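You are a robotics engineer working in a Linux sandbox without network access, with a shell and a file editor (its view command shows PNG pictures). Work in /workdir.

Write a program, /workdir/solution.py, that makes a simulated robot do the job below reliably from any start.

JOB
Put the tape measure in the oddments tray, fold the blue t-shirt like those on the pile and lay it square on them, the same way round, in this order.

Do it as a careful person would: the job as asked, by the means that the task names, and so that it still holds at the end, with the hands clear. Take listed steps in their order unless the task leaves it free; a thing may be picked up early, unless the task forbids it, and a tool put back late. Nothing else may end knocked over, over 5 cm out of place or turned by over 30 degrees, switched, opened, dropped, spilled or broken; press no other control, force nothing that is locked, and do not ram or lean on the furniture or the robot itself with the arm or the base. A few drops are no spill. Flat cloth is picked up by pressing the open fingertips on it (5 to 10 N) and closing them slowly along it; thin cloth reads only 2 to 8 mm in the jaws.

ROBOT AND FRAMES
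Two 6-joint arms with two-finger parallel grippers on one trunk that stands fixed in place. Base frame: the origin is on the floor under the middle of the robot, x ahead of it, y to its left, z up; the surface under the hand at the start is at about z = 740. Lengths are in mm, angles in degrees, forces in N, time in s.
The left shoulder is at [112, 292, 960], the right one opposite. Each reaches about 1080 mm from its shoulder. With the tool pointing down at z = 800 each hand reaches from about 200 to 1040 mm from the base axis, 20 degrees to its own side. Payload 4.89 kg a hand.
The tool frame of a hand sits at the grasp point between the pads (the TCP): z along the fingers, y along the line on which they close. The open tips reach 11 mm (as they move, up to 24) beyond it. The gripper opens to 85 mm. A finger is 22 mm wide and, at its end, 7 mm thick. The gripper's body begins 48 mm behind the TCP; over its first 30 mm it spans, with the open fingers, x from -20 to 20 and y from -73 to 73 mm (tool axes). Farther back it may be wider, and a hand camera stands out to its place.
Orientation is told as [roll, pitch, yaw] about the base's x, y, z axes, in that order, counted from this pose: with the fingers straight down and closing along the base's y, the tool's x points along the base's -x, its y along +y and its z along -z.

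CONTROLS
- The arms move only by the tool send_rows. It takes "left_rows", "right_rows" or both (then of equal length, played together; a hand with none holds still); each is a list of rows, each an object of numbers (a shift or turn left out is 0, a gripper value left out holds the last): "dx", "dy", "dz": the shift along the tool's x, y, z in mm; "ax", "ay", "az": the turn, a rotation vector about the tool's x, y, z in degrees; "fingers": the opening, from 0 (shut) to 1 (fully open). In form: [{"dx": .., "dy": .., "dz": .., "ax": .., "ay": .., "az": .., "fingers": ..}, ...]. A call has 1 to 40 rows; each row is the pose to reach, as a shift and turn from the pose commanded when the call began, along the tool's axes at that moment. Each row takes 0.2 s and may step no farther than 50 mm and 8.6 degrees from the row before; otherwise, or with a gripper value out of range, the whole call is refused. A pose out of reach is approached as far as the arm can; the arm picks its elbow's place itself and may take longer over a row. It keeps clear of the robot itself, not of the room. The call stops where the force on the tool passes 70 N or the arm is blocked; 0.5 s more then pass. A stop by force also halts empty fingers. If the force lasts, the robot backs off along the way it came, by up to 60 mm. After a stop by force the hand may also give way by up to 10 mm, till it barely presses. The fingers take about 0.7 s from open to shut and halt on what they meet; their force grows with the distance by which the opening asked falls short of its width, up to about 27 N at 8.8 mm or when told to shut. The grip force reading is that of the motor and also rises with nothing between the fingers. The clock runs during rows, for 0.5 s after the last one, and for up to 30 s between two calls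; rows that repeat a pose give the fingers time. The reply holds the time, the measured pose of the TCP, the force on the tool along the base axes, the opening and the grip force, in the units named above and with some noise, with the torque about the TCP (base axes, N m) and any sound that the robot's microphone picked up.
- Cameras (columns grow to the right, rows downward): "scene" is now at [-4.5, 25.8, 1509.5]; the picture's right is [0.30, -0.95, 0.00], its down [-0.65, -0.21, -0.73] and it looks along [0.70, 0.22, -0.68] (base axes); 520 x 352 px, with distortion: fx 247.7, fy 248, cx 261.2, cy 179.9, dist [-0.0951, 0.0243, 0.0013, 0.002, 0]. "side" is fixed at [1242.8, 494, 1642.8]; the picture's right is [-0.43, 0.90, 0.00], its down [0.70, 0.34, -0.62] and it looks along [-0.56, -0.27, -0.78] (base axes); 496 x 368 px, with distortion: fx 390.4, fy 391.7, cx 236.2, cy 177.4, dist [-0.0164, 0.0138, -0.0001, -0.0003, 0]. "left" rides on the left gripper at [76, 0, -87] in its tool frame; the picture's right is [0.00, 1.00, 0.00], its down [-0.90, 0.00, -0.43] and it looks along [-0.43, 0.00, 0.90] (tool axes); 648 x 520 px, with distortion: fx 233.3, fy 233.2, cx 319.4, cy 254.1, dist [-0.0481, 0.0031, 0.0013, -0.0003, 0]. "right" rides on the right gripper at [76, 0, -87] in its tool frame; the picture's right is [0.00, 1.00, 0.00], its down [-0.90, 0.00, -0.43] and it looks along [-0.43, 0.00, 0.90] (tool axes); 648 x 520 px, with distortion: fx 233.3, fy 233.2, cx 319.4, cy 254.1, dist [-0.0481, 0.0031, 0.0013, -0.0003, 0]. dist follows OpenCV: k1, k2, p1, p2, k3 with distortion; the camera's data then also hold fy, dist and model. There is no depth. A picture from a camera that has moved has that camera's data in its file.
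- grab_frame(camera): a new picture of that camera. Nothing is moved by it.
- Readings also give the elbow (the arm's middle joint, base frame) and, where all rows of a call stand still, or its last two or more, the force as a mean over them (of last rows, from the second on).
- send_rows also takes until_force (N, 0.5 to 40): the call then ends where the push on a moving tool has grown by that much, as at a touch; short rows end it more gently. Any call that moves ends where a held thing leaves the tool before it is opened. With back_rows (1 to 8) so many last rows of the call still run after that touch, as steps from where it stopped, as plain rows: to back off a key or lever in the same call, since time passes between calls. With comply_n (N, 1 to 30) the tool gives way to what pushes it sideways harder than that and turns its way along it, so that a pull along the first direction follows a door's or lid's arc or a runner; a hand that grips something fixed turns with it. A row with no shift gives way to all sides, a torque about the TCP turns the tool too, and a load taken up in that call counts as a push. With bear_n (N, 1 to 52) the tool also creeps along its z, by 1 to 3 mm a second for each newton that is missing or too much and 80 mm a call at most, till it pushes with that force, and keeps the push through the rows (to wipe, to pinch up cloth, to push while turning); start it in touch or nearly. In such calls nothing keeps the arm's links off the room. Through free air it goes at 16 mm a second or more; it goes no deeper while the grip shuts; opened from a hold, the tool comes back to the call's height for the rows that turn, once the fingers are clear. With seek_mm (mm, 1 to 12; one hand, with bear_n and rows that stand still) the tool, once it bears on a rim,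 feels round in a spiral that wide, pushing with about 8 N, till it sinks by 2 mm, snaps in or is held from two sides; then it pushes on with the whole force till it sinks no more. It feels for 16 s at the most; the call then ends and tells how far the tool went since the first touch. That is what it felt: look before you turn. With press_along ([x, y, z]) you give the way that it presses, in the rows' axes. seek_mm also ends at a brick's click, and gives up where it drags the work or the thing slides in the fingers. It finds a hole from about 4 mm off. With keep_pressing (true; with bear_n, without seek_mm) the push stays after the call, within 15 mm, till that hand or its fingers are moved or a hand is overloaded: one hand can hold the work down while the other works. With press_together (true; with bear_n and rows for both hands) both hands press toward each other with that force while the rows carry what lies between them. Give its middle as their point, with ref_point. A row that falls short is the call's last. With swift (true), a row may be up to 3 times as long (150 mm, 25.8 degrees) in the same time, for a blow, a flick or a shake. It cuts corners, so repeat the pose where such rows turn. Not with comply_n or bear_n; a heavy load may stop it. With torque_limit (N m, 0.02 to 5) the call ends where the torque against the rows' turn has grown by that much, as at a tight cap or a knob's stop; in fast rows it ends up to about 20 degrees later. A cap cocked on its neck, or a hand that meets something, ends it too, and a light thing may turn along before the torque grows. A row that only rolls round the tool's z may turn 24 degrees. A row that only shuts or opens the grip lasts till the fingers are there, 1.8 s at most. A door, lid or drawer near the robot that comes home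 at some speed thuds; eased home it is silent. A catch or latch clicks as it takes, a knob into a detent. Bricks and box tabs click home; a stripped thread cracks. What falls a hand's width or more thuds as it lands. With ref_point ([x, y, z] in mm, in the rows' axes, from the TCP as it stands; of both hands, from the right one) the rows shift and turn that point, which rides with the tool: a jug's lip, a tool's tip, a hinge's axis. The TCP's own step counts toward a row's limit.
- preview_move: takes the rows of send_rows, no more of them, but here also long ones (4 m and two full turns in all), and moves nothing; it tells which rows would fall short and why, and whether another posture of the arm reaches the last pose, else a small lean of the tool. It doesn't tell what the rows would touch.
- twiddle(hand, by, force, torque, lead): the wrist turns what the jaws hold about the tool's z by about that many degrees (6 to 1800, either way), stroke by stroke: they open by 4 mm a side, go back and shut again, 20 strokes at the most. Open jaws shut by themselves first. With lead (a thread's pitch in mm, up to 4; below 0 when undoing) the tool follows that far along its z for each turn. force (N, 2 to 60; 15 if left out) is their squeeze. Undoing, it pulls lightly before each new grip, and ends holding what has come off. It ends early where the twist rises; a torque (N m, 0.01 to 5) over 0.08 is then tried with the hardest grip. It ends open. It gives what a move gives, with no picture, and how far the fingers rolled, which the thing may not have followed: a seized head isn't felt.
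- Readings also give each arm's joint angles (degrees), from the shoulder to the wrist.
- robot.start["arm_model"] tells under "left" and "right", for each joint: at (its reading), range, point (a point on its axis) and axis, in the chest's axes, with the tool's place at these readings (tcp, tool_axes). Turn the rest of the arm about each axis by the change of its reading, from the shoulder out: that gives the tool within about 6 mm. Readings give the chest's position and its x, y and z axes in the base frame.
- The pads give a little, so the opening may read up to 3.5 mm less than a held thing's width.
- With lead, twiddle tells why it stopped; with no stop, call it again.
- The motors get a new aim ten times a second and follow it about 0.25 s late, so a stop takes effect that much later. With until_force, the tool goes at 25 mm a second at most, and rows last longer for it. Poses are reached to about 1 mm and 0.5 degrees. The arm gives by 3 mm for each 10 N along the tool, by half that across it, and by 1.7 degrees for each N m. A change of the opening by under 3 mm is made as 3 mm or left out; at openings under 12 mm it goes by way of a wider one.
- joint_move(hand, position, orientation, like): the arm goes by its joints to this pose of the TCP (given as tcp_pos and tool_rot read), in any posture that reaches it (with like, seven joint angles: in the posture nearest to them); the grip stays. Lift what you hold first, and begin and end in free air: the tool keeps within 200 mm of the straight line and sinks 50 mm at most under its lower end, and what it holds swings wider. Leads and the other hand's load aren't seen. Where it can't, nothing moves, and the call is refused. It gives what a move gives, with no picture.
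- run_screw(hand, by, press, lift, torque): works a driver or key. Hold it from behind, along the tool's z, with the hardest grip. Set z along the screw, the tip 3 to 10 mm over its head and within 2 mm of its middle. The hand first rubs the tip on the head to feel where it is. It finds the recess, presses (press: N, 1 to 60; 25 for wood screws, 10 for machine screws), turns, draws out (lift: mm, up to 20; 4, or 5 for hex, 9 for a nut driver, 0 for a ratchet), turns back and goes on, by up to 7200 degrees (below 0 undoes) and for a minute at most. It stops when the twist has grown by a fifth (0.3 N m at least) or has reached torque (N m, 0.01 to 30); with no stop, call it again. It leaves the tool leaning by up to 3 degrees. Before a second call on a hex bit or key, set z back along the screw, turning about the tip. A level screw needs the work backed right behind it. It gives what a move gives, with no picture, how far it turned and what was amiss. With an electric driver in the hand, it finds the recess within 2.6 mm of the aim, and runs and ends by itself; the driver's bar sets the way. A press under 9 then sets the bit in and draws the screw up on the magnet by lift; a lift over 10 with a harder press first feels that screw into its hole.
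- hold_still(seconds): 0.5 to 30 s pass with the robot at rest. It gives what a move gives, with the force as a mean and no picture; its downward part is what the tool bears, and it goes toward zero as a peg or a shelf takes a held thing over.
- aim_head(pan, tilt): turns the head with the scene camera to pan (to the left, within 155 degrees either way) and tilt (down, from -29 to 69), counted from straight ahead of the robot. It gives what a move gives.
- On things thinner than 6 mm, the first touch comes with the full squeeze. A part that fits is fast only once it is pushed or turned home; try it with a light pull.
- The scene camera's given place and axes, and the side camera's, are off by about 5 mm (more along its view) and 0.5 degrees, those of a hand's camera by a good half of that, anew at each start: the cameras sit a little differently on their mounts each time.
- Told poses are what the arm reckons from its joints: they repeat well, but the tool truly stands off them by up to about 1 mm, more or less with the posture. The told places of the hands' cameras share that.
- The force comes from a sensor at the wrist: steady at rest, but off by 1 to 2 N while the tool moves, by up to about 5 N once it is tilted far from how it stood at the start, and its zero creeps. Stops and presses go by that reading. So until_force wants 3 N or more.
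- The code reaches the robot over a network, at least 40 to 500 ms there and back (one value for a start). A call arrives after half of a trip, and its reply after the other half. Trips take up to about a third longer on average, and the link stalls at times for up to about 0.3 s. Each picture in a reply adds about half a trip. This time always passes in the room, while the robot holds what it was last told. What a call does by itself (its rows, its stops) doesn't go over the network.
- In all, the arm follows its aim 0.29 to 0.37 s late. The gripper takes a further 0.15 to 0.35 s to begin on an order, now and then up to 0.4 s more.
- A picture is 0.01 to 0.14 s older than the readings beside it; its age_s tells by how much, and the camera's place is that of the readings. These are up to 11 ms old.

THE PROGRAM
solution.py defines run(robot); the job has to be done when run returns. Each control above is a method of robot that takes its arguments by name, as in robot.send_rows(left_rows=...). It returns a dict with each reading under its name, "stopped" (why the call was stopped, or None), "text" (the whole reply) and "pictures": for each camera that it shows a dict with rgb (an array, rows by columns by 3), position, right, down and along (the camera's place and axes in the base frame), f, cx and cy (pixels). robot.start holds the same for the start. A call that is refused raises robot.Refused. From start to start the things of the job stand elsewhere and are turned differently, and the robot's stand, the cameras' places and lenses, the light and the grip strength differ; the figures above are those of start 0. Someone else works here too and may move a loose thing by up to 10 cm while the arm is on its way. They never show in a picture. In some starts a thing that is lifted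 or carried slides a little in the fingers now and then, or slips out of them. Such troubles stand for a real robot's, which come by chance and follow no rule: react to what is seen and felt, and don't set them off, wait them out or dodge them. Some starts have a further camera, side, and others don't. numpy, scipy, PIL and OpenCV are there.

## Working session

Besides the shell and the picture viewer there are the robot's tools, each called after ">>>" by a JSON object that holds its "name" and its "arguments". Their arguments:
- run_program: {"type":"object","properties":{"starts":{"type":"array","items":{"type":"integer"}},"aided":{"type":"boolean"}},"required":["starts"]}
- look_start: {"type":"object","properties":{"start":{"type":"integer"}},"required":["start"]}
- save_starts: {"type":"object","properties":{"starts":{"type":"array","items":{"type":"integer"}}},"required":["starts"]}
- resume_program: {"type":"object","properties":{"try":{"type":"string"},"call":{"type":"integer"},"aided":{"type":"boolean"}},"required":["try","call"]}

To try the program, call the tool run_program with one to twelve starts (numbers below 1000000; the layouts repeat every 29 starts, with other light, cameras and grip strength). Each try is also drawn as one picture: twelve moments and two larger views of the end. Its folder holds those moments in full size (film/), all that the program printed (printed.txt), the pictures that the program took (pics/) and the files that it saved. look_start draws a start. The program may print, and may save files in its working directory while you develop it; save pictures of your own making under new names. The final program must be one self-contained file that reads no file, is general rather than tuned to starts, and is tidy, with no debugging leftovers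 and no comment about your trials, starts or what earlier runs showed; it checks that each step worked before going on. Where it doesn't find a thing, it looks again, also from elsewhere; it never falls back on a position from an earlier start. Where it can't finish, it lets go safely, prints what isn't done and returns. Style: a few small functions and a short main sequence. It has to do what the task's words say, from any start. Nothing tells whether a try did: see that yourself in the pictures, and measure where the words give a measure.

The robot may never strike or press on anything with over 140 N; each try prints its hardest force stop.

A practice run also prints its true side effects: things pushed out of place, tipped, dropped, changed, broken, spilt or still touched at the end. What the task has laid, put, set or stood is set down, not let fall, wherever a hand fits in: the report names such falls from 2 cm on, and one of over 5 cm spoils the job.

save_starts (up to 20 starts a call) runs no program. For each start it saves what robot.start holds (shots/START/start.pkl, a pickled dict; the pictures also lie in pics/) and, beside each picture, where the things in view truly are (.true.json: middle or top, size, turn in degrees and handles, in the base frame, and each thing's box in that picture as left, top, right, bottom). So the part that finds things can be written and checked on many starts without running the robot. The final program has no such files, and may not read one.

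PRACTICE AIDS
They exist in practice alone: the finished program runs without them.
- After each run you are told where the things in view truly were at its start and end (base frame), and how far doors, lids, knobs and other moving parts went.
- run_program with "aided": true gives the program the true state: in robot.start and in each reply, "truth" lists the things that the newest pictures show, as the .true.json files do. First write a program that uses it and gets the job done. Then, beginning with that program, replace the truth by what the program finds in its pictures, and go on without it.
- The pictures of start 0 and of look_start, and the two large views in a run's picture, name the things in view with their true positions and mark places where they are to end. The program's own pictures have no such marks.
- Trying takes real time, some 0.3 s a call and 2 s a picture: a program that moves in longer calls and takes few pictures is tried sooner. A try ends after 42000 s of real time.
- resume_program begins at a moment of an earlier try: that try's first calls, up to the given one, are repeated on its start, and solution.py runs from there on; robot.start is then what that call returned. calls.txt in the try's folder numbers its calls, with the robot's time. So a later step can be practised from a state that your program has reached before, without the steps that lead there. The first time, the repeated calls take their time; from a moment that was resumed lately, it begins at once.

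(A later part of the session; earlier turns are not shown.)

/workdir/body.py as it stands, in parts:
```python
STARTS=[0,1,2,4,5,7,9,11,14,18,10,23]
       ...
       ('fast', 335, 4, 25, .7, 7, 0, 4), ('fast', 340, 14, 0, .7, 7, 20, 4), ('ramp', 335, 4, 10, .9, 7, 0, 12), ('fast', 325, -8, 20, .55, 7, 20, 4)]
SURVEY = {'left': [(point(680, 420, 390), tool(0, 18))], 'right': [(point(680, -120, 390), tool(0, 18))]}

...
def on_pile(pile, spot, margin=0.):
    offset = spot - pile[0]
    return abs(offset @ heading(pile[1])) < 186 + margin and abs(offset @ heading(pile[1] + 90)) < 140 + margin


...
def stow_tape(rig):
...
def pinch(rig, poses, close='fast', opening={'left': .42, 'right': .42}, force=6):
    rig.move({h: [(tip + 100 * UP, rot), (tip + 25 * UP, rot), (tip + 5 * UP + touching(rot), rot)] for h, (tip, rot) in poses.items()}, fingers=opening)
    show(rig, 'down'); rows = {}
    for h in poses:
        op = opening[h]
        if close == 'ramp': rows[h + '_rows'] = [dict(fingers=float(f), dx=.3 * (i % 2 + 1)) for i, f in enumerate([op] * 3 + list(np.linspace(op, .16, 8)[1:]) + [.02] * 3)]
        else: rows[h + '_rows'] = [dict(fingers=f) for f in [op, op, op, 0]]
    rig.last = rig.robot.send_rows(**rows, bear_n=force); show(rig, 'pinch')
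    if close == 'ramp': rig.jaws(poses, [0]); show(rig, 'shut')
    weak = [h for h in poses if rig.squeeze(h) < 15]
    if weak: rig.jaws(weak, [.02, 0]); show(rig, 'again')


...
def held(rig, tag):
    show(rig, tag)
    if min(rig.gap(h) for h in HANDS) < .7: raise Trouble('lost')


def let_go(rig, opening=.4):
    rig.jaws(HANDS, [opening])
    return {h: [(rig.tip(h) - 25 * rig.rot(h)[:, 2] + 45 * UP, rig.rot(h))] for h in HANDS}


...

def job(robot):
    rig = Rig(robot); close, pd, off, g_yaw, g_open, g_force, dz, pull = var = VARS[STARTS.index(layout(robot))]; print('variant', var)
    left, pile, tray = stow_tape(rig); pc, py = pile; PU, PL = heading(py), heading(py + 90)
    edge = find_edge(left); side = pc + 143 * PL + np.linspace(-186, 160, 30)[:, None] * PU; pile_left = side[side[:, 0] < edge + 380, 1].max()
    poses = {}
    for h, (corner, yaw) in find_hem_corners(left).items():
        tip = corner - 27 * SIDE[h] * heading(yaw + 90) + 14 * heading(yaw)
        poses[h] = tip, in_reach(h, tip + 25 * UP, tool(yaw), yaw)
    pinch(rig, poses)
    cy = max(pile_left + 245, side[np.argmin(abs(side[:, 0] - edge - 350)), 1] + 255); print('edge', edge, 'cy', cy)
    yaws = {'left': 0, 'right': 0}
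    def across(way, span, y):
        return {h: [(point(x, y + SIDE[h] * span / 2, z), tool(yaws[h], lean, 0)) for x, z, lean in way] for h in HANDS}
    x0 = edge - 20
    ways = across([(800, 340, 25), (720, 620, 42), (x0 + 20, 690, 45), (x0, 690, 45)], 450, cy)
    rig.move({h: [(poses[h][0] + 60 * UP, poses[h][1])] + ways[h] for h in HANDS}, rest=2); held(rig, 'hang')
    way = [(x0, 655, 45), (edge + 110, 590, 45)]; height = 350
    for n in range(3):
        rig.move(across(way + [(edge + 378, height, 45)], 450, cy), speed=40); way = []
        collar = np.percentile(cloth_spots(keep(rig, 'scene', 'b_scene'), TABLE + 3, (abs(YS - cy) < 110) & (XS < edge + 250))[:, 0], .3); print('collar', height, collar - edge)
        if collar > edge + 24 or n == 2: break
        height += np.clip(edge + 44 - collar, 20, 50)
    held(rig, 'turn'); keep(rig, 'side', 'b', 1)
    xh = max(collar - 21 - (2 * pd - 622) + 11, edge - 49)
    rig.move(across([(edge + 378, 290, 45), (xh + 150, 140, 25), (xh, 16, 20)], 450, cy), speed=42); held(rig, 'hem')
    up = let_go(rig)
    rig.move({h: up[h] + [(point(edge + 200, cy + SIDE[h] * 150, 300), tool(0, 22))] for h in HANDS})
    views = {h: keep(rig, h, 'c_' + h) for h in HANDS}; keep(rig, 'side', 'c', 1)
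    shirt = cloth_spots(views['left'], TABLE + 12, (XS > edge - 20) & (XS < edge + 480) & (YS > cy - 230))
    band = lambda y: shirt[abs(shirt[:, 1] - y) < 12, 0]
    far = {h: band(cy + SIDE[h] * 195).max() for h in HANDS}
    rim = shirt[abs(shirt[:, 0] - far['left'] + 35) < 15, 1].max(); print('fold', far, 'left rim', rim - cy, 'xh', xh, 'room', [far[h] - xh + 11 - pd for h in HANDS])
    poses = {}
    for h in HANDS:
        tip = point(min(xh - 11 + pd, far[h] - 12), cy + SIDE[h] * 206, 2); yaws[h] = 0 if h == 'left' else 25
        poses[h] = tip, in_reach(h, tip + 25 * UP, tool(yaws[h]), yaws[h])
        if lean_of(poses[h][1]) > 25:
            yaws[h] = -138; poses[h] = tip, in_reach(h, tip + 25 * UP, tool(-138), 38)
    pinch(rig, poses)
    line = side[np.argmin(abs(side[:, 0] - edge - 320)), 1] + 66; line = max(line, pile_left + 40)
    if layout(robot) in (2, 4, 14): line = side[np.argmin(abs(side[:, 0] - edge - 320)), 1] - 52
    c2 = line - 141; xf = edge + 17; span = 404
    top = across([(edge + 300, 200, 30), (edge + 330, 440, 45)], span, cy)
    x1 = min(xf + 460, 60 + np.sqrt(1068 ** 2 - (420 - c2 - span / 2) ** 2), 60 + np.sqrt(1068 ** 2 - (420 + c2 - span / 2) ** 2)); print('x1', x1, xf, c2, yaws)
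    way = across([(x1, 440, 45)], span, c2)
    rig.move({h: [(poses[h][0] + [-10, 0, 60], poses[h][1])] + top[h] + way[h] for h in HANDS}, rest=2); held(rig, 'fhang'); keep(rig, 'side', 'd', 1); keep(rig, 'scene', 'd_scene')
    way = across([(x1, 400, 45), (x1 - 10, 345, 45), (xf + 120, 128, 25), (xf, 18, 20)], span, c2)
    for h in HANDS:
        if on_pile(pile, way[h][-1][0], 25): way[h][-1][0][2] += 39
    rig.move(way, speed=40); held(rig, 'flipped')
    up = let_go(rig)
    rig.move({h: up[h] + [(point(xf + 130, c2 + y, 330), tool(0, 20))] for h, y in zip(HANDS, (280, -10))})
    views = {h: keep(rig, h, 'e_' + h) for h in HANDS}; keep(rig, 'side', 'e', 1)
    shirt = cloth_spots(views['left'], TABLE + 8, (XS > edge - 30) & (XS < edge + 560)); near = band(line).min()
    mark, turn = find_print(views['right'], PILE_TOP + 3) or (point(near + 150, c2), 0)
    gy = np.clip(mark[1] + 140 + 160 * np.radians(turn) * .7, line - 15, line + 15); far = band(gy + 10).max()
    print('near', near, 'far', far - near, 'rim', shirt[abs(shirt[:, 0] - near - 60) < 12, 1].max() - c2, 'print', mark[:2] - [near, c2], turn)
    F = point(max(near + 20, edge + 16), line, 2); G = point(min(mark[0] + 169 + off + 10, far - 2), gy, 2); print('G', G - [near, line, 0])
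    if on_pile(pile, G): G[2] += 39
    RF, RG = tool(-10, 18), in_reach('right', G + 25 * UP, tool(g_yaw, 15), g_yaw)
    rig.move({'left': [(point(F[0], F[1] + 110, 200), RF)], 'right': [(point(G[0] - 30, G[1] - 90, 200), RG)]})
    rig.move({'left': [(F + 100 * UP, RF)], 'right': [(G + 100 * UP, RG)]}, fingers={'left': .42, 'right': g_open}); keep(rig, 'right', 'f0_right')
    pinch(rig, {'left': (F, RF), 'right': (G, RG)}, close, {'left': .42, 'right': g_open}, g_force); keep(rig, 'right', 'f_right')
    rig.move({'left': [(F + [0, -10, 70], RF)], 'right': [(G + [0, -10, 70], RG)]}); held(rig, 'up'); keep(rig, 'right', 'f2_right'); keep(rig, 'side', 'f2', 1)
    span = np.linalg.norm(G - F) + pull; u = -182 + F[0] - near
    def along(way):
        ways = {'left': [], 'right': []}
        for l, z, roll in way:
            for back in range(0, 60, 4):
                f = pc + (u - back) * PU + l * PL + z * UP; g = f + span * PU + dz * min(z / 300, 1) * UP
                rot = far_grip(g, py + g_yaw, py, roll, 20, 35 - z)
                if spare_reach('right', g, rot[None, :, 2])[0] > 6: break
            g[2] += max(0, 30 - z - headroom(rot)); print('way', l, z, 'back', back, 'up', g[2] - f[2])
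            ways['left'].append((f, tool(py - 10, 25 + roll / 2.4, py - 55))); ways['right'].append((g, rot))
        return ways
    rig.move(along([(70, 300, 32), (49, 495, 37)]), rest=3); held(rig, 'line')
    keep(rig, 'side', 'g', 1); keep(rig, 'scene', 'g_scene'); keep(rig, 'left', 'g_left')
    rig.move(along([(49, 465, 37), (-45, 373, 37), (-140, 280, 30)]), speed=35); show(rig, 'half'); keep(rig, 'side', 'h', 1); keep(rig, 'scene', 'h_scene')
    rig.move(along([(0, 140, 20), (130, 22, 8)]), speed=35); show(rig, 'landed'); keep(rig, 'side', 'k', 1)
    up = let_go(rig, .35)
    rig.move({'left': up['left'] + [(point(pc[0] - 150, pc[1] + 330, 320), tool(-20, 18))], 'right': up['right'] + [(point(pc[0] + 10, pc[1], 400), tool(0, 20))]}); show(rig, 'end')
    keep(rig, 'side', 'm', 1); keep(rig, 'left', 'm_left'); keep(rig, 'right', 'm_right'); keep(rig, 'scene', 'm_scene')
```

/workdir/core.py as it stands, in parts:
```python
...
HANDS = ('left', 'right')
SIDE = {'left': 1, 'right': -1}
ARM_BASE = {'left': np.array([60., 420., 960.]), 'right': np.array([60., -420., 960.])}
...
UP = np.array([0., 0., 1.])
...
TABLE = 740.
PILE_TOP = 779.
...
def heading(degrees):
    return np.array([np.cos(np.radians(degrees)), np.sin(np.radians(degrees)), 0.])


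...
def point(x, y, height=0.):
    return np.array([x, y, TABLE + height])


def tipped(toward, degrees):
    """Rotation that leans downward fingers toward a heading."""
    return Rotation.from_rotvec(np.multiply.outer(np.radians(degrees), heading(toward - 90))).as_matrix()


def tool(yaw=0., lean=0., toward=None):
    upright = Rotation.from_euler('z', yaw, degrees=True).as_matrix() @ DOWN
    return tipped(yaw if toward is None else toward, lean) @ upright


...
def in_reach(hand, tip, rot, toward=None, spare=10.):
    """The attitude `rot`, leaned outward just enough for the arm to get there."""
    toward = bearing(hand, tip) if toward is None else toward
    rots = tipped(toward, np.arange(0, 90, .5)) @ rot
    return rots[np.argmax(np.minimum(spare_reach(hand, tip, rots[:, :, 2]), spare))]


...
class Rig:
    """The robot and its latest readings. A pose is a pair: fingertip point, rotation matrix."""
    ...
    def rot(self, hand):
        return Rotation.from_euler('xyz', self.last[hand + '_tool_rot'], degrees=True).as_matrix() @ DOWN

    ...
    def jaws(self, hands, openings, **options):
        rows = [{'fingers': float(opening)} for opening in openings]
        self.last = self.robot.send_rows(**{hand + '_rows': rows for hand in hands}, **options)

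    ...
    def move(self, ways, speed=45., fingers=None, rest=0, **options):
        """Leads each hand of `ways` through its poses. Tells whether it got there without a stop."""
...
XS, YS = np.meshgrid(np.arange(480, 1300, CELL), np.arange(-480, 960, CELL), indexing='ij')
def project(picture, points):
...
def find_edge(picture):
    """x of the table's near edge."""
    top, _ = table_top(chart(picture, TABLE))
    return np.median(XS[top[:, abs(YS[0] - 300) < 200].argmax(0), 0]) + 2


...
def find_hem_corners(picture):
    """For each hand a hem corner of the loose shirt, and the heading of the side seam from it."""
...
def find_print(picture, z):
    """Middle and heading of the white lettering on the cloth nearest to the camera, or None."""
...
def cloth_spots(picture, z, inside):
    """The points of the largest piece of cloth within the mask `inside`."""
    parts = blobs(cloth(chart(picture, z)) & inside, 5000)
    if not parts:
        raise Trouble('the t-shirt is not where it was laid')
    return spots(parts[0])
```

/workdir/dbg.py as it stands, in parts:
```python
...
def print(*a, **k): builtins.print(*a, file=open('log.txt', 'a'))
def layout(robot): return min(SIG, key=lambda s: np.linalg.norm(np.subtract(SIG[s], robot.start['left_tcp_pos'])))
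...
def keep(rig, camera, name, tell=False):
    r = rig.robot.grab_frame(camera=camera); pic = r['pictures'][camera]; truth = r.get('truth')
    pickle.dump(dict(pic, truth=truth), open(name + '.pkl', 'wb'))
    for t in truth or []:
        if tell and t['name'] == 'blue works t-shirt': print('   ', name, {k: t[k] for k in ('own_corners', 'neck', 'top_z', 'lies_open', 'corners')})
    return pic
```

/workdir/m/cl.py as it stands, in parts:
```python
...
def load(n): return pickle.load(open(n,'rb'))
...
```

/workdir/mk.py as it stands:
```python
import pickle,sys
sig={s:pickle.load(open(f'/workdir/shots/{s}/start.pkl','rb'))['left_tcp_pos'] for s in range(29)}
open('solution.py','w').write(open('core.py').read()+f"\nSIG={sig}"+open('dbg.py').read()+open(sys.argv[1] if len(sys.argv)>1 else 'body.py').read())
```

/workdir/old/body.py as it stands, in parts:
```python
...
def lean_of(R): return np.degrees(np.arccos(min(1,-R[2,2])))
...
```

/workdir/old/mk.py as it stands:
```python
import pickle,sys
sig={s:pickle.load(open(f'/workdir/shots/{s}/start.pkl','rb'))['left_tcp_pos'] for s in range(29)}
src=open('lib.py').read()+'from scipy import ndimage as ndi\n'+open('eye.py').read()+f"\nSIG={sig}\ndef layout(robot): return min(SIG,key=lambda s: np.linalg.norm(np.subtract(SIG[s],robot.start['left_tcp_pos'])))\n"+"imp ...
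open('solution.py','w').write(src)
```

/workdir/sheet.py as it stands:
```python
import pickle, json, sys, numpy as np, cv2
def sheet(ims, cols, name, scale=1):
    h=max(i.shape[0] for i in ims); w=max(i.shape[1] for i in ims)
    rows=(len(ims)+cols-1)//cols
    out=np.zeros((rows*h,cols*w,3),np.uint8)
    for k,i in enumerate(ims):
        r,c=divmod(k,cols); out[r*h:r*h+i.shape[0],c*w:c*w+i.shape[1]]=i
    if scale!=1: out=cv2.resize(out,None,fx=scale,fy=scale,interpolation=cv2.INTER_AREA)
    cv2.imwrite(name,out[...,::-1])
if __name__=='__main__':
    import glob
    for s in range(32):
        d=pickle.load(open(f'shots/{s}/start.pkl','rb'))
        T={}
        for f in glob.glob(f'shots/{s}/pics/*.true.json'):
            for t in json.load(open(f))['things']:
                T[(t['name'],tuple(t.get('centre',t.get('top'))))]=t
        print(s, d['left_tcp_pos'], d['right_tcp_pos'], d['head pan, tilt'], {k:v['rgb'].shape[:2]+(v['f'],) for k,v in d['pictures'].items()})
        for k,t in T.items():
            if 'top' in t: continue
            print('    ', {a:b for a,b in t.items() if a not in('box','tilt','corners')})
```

View /workdir/v/t.png

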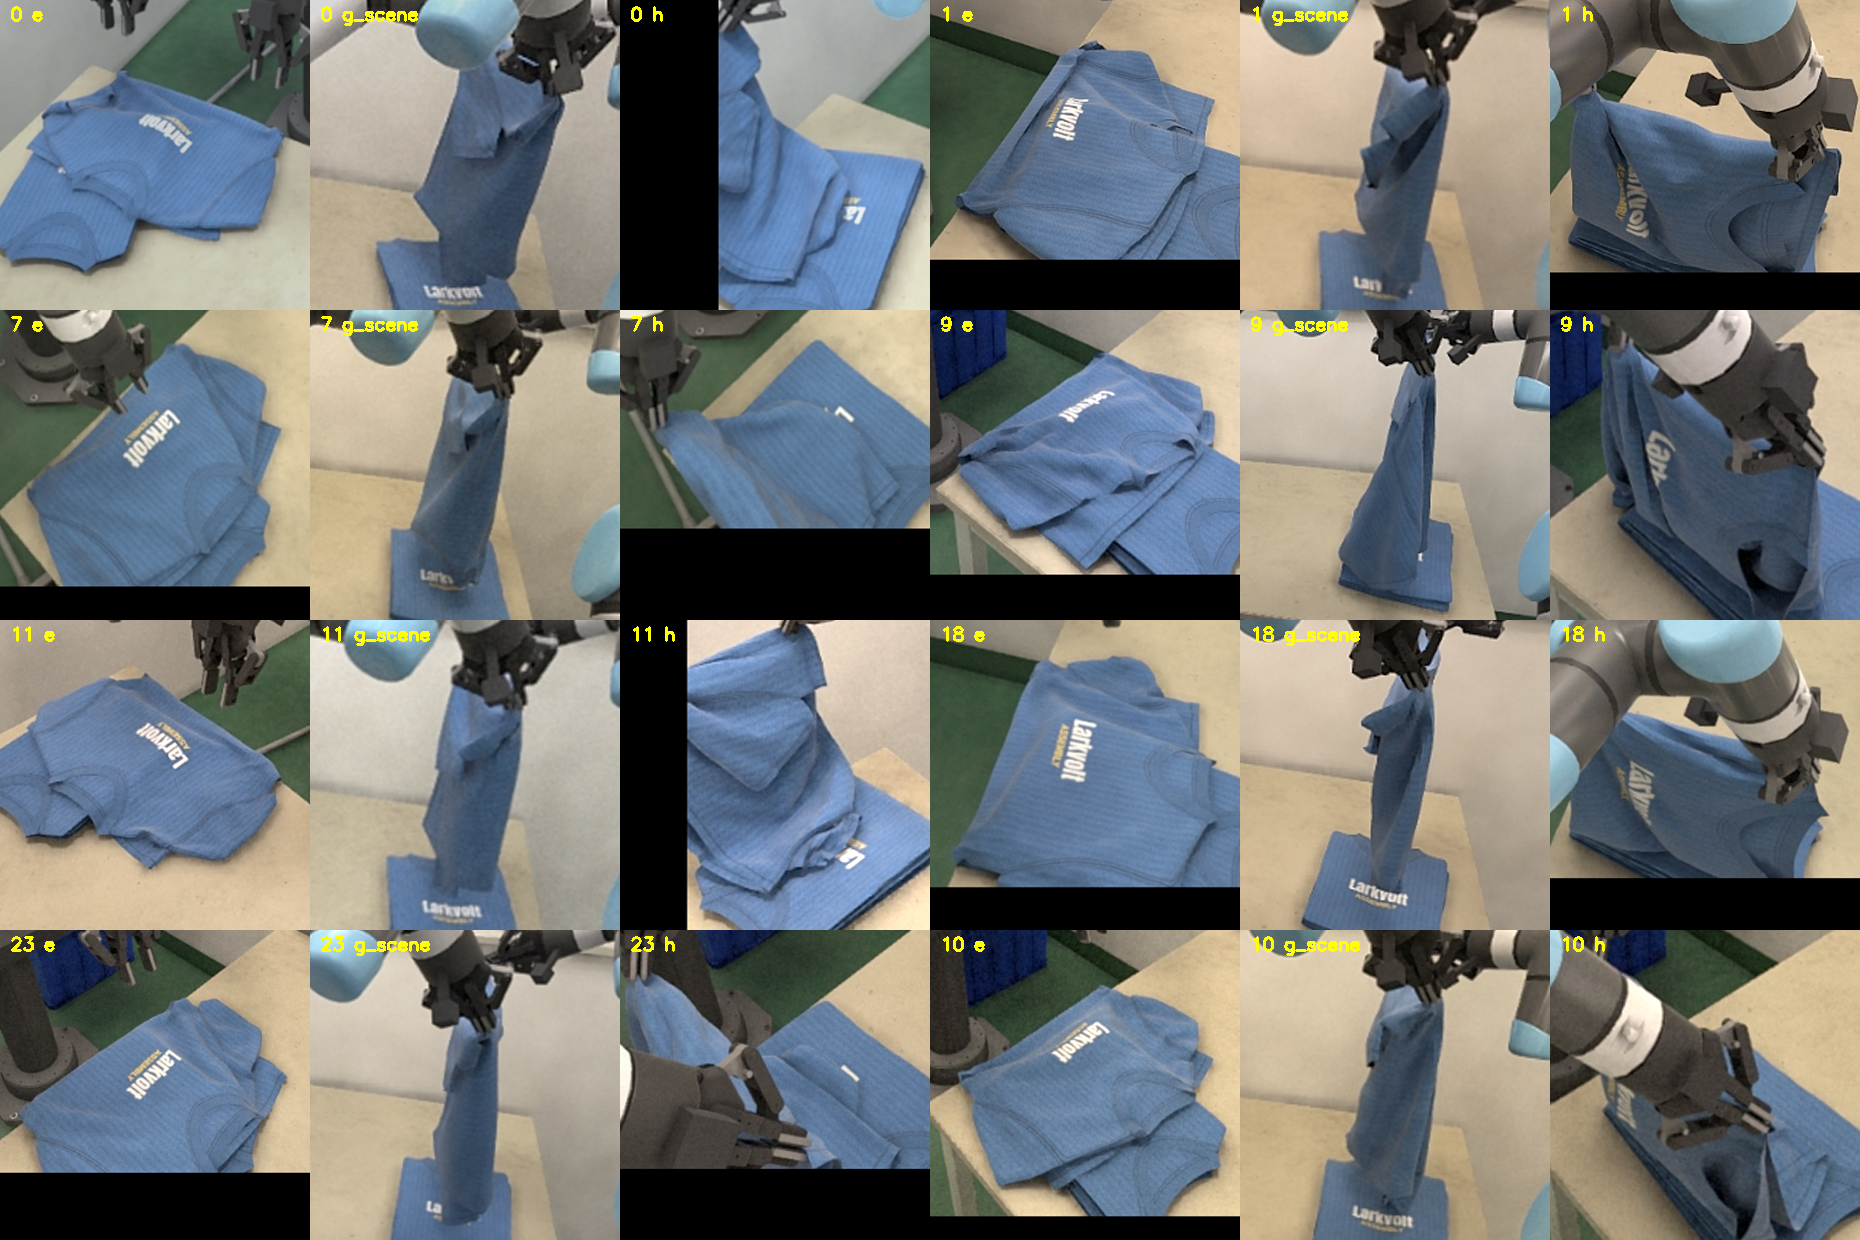

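```bash
cd /workdir; python3 - <<'E'
import pickle,cv2,numpy as np
from sheet import sheet
ims=[]
for s in (0,7,9,11,18,23,10,1):
    for n in ('f0_right','f_right','f2_right'):
        im=pickle.load(open(f'runs/009_start{s}/{n}.pkl','rb'))['rgb'][90:340,170:470]
        im=(255*(im/255.)**.8*min(1.7,200/np.percentile(im,97))).clip(0,255).astype(np.uint8).copy(); cv2.putText(im,f'{s} {n}',(5,15),0,.5,(255,255,0),1); ims.append(im)
sheet(ims,6,'v/t.png',1.1)
E
for s in 0 1 7 9 11 18 23 10; do grep -E "^(down)" runs/009_start$s/log.txt | tail -1| cut -c1-150; done
```

```text
down t=97.9  l [631, 59, 751] lean 18 F[0, -1, 1] gap 36.8@0.1 | r [895, 47, 751] lean 15 F[0, 0, -1] gap 60.1@0.1
down t=122.0  l [621, 44, 751] lean 18 F[0, -1, 3] gap 34.4@0.4 | r [877, 60, 749] lean 15 F[-2, 0, 1] gap 59.2@0.1
down t=101.5  l [626, 14, 751] lean 18 F[0, 0, 0] gap 34.4@0.0 | r [924, 29, 750] lean 16 F[0, 0, 1] gap 47.1@0.1
down t=106.7  l [676, 24, 751] lean 18 F[-1, -1, 1] gap 34.5@0.0 | r [929, 11, 752] lean 15 F[0, 3, 5] gap 60.5@0.0
down t=94.9  l [631, 71, 751] lean 18 F[-2, 0, 1] gap 33.8@0.0 | r [891, 86, 750] lean 16 F[0, -1, 1] gap 76.3@0.1
down t=110.7  l [624, 42, 750] lean 18 F[0, 2, 0] gap 34.3@0.1 | r [897, 57, 751] lean 15 F[0, 0, 0] gap 59.2@0.1
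down t=92.3  l [618, 99, 751] lean 18 F[0, -1, 0] gap 34.3@0.0 | r [901, 113, 750] lean 20 F[-1, 1, 0] gap 47.3@0.2
down t=95.2  l [673, 29, 750] lean 18 F[0, 0, 0] gap 34.0@0.0 | r [960, 27, 751] lean 23 F[2, 1, 2] gap 76.4@0.3
```

View /workdir/v/t.png

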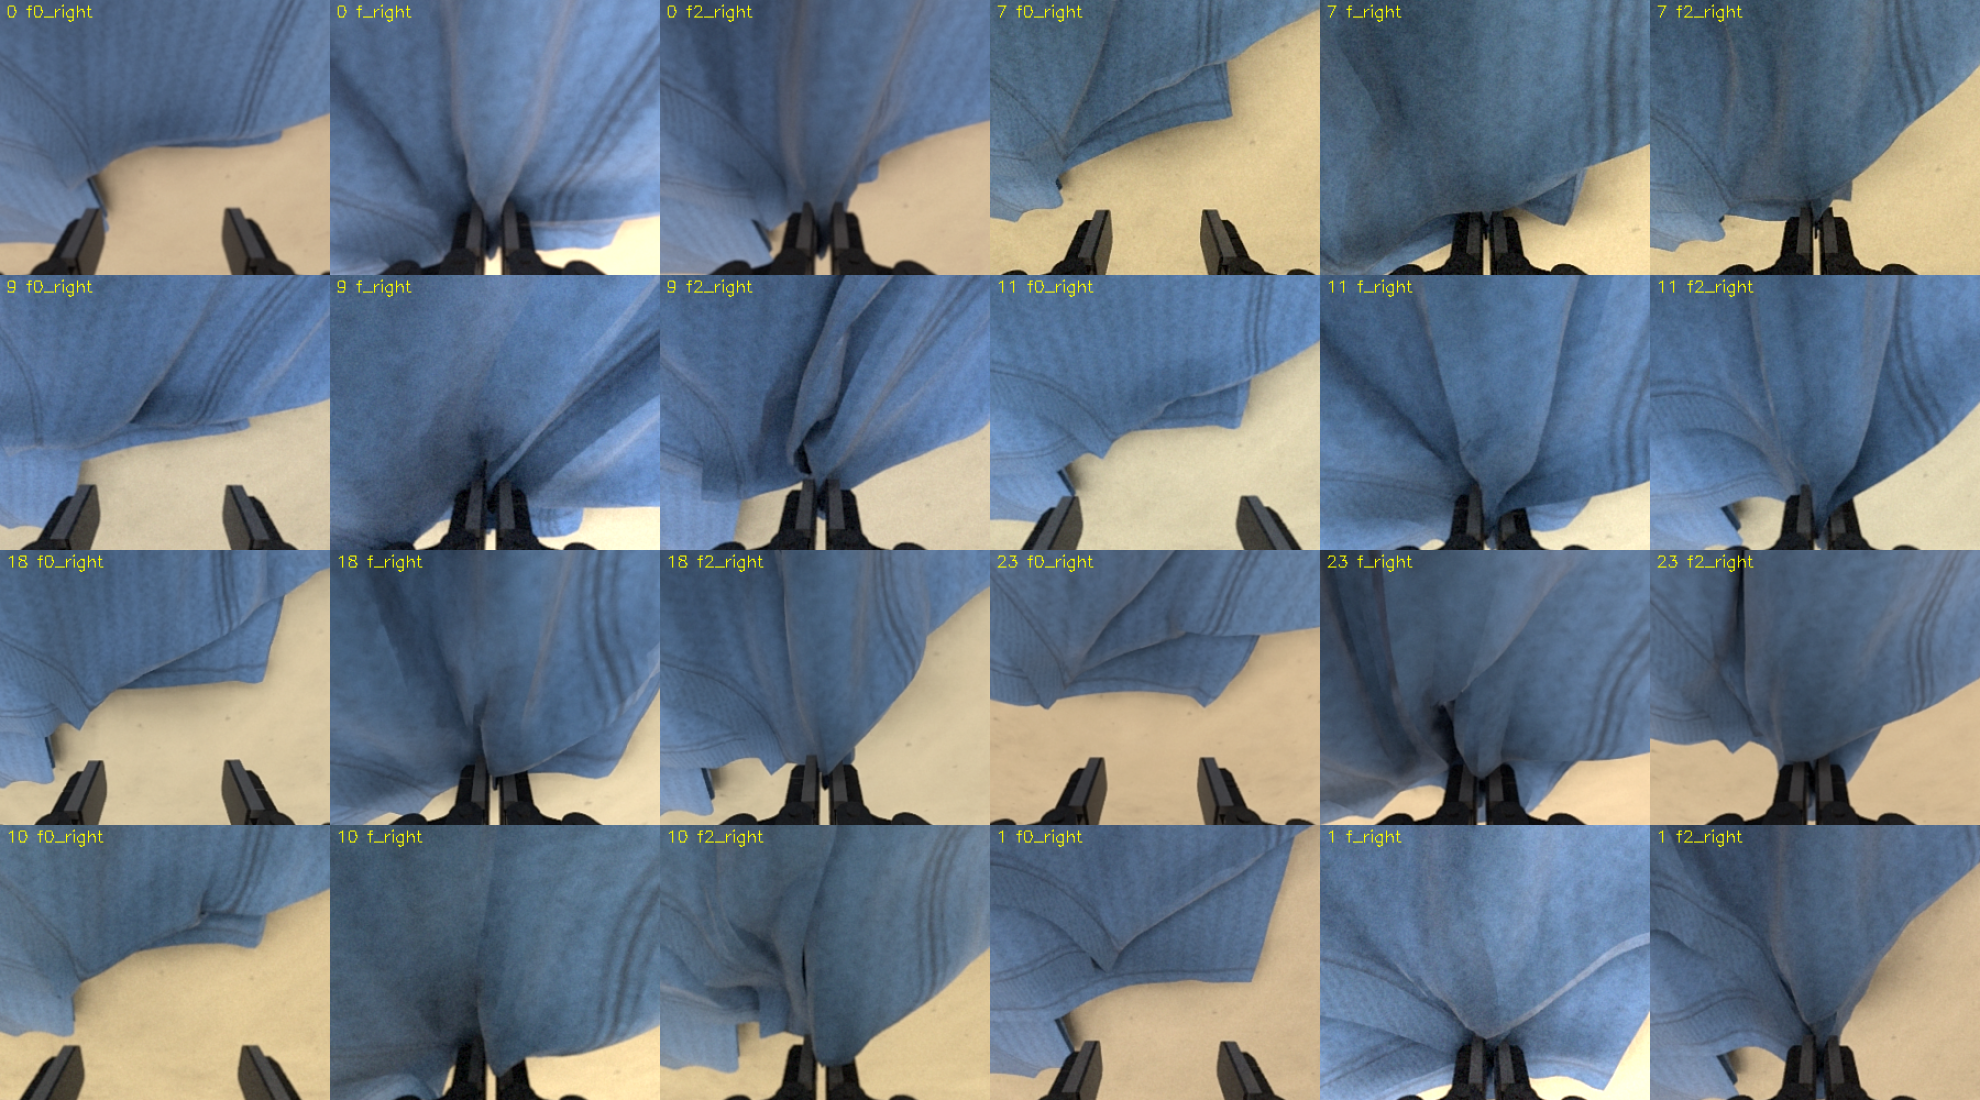

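```bash
cd /workdir; cp body.py old/body009.py; python3 - <<'E'
s=open('body.py').read()
a=s.index('STARTS='); b=s.index('SURVEY =')
s=s[:a]+'''STARTS=[0,1,2,3,5,7,8,9,14,19,20,27]
#       D  open  G: yaw, opening, force, dz, pull
VARS=[ (146, .6, 10, .9, 7, 10, 8), (154, .45, 0, .8, 7, 0, 8), (146, .6, 10, .9, 7, 10, 8), (138, .6, 0, .9, 7, 20, 8),
       (162, .6, 0, .8, 7, 10, 12), (142, .45, 0, .9, 7, 10, 4), (150, .45, 10, .8, 7, 20, 4), (150, .6, 10, .9, 7, 0, 12),
       (154, .6, 10, .8, 7, 0, 4), (142, .6, 10, .9, 7, 20, 12), (158, .45, 10, .9, 7, 10, 8), (134, .45, 10, .8, 7, 10, 8)]
'''+s[b:]
s=s.replace("rig.jaws(weak, [.02, 0])","rig.jaws(weak, [.045, 0])")
a=s.index('def job')
s=s[:a]+'''def job(robot):
    rig = Rig(robot); D, f_open, g_yaw, g_open, g_force, dz, pull = var = VARS[STARTS.index(layout(robot))]; print('variant', var)
    left, pile, tray = stow_tape(rig); pc, py = pile; PU, PL = heading(py), heading(py + 90)
    edge = find_edge(left); side = pc + 143 * PL + np.linspace(-186, 160, 30)[:, None] * PU; pile_left = side[side[:, 0] < edge + 330, 1].max()
    poses = {}
    for h, (corner, yaw) in find_hem_corners(left).items():
        tip = corner - 27 * SIDE[h] * heading(yaw + 90) + 14 * heading(yaw)
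        poses[h] = tip, in_reach(h, tip + 25 * UP, tool(yaw), yaw)
    pinch(rig, poses)
    cy = max(pile_left + 235, side[0, 1] + 250); print('edge', edge, 'cy', cy)
    yaws = {'left': 0, 'right': 0}
    def across(way, span, y):
        return {h: [(point(x, y + SIDE[h] * span / 2, z), tipped(0, lean) @ tool(yaws[h])) for x, z, lean in way] for h in HANDS}
    ways = across([(780, 340, 25), (edge + 90, 620, 42), (edge + 90, 730, 45)], 450, cy)
    rig.move({h: [(poses[h][0] + 60 * UP, poses[h][1])] + ways[h] for h in HANDS}, rest=3); held(rig, 'hang'); keep(rig, 'scene', 'a_scene'); keep(rig, 'side', 'a', 1)
    xm = edge + 60
    ht = next(z for z in range(600, 400, -5) if np.linalg.norm(point(xm + z - 350, cy - 225, z) - ARM_BASE['right']) < 1062); xt = xm + ht - 350; print('turn at', xt, ht)
    rig.move(across([(xt - 690 + ht, 690, 45), (xt, ht, 45)], 450, cy), speed=40); held(rig, 'turn'); keep(rig, 'side', 'b', 1)
    rig.move(across([(xt, ht - 25, 45), (xm, 325, 30), (edge - 130, 190, 20), (edge - 235, 20, 10), (edge - 170, -110, 10)], 450, cy), speed=45); held(rig, 'hem')
    rig.jaws(HANDS, [.5])
    rig.move({h: [(rig.tip(h) + [-20, 0, 60], rig.rot(h)), (point(edge - 130, rig.tip(h)[1], 150), tool(0, 10)), (point(x, cy + y, z), tool(yaw, 10))]
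              for h, x, y, z, yaw in (('left', edge + 140, 70, 310, 0), ('right', edge + 40, -260, 230, 45))})
    view = keep(rig, 'left', 'c_left'); keep(rig, 'side', 'c', 1)
    shirt = cloth_spots(view, TABLE + 3, (XS > edge - 20) & (XS < edge + 480) & (YS > cy - 230))
    band = lambda y: shirt[abs(shirt[:, 1] - y) < 12, 0]
    mark, turn = find_print(view, TABLE + 5) or (point(xm + 150, cy), 99)
    xm = mark[0] - D; rim = shirt[abs(shirt[:, 0] - xm) < 15, 1].max(); print('fold', xm - edge, 'print y', mark[1] - cy, turn, 'left rim', rim - cy, 'far', band(cy).max() - mark[0])
    cy = mark[1]; yaws = {'left': -90, 'right': 90}
    poses = {h: (point(xm, cy + SIDE[h] * 205, 0), tool(yaws[h])) for h in HANDS}
    pinch(rig, poses, opening={h: f_open for h in HANDS})
    xf = edge + 26; beside = side[np.argmin(abs(side[:, 0] - edge - 310)), 1]
    for line in (max(beside + 64, pile_left + 40), beside + 52, beside - 55):
        if lean_of(in_reach('right', point(edge + 315, line, 25), tool(10), 10)) < 38: break
    c2 = line - 141; span = 406
    top = across([(xm + 30, 200, 20), (xm + 140, 400, 35), (edge + 330, 440, 45)], span, cy)
    x1 = min(xf + 440, 60 + np.sqrt(1068 ** 2 - (420 - c2 - span / 2) ** 2), 60 + np.sqrt(1068 ** 2 - (420 + c2 - span / 2) ** 2)); print('x1', x1, xf, c2, 'line', line - beside)
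    way = across([(x1, 440, 45)], span, c2)
    rig.move({h: [(poses[h][0] + [0, 0, 60], poses[h][1])] + top[h] + way[h] for h in HANDS}, rest=2); held(rig, 'fhang'); keep(rig, 'side', 'd', 1); keep(rig, 'scene', 'd_scene')
    way = across([(x1, 400, 45), (x1 - 10, 345, 45), (xf + 120, 128, 30), (xf, 20, 25)], span, c2)
    for h in HANDS:
        if on_pile(pile, way[h][-1][0], 25): way[h][-1][0][2] += 39
    rig.move(way, speed=40); held(rig, 'flipped')
    up = let_go(rig)
    rig.move({h: up[h] + [(point(xf + 85, c2 + y, 330), tool(0, 14))] for h, y in zip(HANDS, (280, -10))})
    views = {h: keep(rig, h, 'e_' + h) for h in HANDS}; keep(rig, 'side', 'e', 1)
    shirt = cloth_spots(views['left'], TABLE + 8, (XS > edge - 30) & (XS < edge + 560)); near = band(line).min()
    mark, turn = find_print(views['right'], PILE_TOP + 3) or (point(near + 140, c2), 0)
    gy = np.clip(mark[1] + 138 + 160 * np.radians(turn) * .7, line - 12, line + 25); far = band(gy + 5).max(); shoulder = mark[0] + 169 - 113 * np.radians(turn)
    print('near', near, 'far', far - near, 'shoulder', shoulder - near, 'rim', shirt[abs(shirt[:, 0] - near - 60) < 12, 1].max() - c2, 'print', mark[:2] - [near, c2], turn)
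    F = point(max(near + 20, edge + 16), line, 2); G = point(min(np.clip(far - 15, shoulder - 8, shoulder + 10), far - 8), gy, 2)
    if line < beside: G = point(shoulder, gy, 41)
    print('G', G - [near, line, 0])
    RF, RG = tool(-10, 18), in_reach('right', G + 25 * UP, tool(g_yaw, 15), g_yaw)
    rig.move({'left': [(point(F[0], F[1] + 110, 200), RF)], 'right': [(point(G[0] - 30, G[1] - 90, 200), RG)]})
    rig.move({'left': [(F + 100 * UP, RF)], 'right': [(G + 100 * UP, RG)]}, fingers={'left': .5, 'right': g_open}); keep(rig, 'right', 'f0_right')
    pinch(rig, {'left': (F, RF), 'right': (G, RG)}, 'fast', {'left': .5, 'right': g_open}, g_force); keep(rig, 'right', 'f_right')
    rig.move({'left': [(F + [0, -10, 70], RF)], 'right': [(G + [0, -10, 70], RG)]}); held(rig, 'up'); keep(rig, 'right', 'f2_right'); keep(rig, 'side', 'f2', 1)
    span = np.linalg.norm(G - F) + pull; u = -178 + F[0] - near
'''+s[s.index('    def along(way)'):].replace("point(pc[0] + 10, pc[1], 400), tool(0, 20)","point(pc[0] - 60, pc[1], 400), tool(0, 8)")
open('body.py','w').write(s)
E
python3 mk.py; rm /tmp/fk/log.txt; python3 fake.py 0 1 2 3 5 7 8 9 14 2>&1 | cut -c1-200; grep -E "^turn at|^x1|^edge" /tmp/fk/log.txt | cut -c1-100
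```

```text
  start 0 call 18 line [431] clear (257, 'upper', 'w3') slack (4, 'right') low (693, 'link') q7 42
  start 0 call 19 line [431] clear (294, 'upper', 'w3') slack (391, 'right') low (693, 'link') q7 38
  start 0 call 20 line [431] clear (252, 'link', 'body') slack (187, 'left') low (707, 'link') q7 39
  start 0 call 35 line [431] clear (27, 'f2', 'w2') slack (10, 'left') low (905, 'upper') q7 48
  start 0 call 36 line [431] clear (31, 'link', 'w2') slack (13, 'right') low (834, 'cam') q7 47
0 t 103
  start 1 call 17 line [431] clear (311, 'link', 'link') slack (2, 'right') low (905, 'upper') q7 22
  start 1 call 18 line [431] clear (269, 'upper', 'w3') slack (5, 'right') low (693, 'link') q7 41
  start 1 call 19 line [431] clear (304, 'upper', 'w3') slack (404, 'right') low (693, 'link') q7 36
  start 1 call 20 line [431] clear (252, 'link', 'body') slack (186, 'left') low (707, 'link') q7 37
1 t 104
  start 2 call 17 line [431] clear (316, 'link', 'link') slack (2, 'right') low (905, 'upper') q7 27
  start 2 call 18 line [431] clear (206, 'upper', 'w3') slack (5, 'right') low (693, 'link') q7 49
  start 2 call 19 line [431] clear (242, 'upper', 'w3') slack (337, 'right') low (693, 'link') q7 43
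  start 2 call 20 line [431] clear (230, 'upper', 'w3') slack (183, 'right') low (707, 'link') q7 44
2 t 104
  start 3 call 17 line [431] clear (315, 'link', 'link') slack (2, 'right') low (905, 'upper') q7 26
  start 3 call 18 line [431] clear (215, 'upper', 'w3') slack (5, 'right') low (693, 'link') q7 47
  start 3 call 19 line [431] clear (251, 'upper', 'w3') slack (350, 'right') low (693, 'link') q7 42
  start 3 call 20 line [431] clear (239, 'upper', 'w3') slack (192, 'right') low (707, 'link') q7 43
3 t 103
  start 5 call 17 line [431] clear (312, 'link', 'link') slack (2, 'right') low (905, 'upper') q7 23
  start 5 call 18 line [431] clear (254, 'upper', 'w3') slack (5, 'right') low (693, 'link') q7 42
  start 5 call 19 line [431] clear (290, 'upper', 'w3') slack (388, 'right') low (693, 'link') q7 38
  start 5 call 20 line [431] clear (252, 'link', 'body') slack (188, 'left') low (707, 'link') q7 39
5 t 103
  start 7 call 18 line [431] clear (291, 'upper', 'w3') slack (5, 'right') low (693, 'link') q7 38
  start 7 call 19 line [431] clear (310, 'link', 'link') slack (425, 'right') low (693, 'link') q7 34
  start 7 call 20 line [431] clear (252, 'link', 'body') slack (181, 'left') low (707, 'link') q7 35
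7 t 103
  start 8 call 18 line [431] clear (221, 'upper', 'w3') slack (4, 'right') low (693, 'link') q7 46
  start 8 call 19 line [431] clear (257, 'upper', 'w3') slack (361, 'right') low (693, 'link') q7 41
  start 8 call 20 line [431] clear (245, 'upper', 'w3') slack (198, 'left') low (707, 'link') q7 42
8 t 103
  start 9 call 17 line [431] clear (281, 'upper', 'w3') slack (6, 'right') low (693, 'link') q7 39
  start 9 call 18 line [431] clear (310, 'link', 'link') slack (357, 'right') low (693, 'link') q7 35
  start 9 call 19 line [431] clear (252, 'link', 'body') slack (144, 'left') low (707, 'link') q7 36
9 t 96
  start 14 call 17 line [431] clear (274, 'elbow', 'w2') slack (2, 'right') low (905, 'upper') q7 32
  start 14 call 18 line [431] clear (155, 'upper', 'w3') slack (5, 'right') low (693, 'link') q7 58
  start 14 call 19 line [431] clear (191, 'upper', 'w3') slack (277, 'right') low (693, 'link') q7 49
  start 14 call 20 line [431] clear (178, 'upper', 'w3') slack (141, 'right') low (707, 'link') q7 51
14 t 104
edge 600.0 cy 228.475576600958
turn at 910.0 600
x1 1066.0 626.0 -90.7594897320405 line 64.0
edge 598.0 cy 214.06103604122535
turn at 908.0 600
x1 1064.0 624.0 -99.01914906942845 line 64.0
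edge 600.0 cy 295.00856728331735
turn at 910.0 600
x1 1066.0 626.0 -17.841483687131813 line 64.0
edge 598.0 cy 280.8327177959497
turn at 908.0 600
x1 1064.0 624.0 -49.863860812422175 line 64.0
edge 600.0 cy 232.68869061003798
turn at 910.0 600
x1 1066.0 626.0 -90.3915120382353 line 64.0
edge 598.0 cy 186.41939921297848
turn at 908.0 600
x1 1064.0 624.0 -129.20363207179224 line 64.0
edge 594.0 cy 270.05990226020685
turn at 904.0 600
x1 1060.0 620.0 -59.49647298281329 line 64.0
edge 650.0 cy 231.07990039429302
turn at 955.0 595
x1 1074.4987045743871 676.0 -116.79092021337308 line 64.0
edge 598.0 cy 366.02728860799175
turn at 883.0 575
x1 1064.0 624.0 15.328653154025858 line 63.999999999999986
```

```bash
cd /workdir; python3 - <<'E'
import pickle,cv2,numpy as np
from sheet import sheet
from core import project
ims=[]
for s in range(29):
    p=pickle.load(open(f'shots/{s}/start.pkl','rb'))['pictures']['scene']; im=p['rgb'].copy()
    for z,c in((630,(255,0,0)),):
        u,v=project(p,np.array([[350,-50,z],[350,620,z],[500,620,z],[500,-50,z]],float)); cv2.polylines(im,[np.c_[u,v].astype(np.int32)],1,c,1)
    im=im[170:].copy(); cv2.putText(im,f'{s}',(5,20),0,.7,(255,255,0),2); ims.append(im)
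sheet(ims,5,'v/t.png',.7)
E
```

```text
(no output)
```

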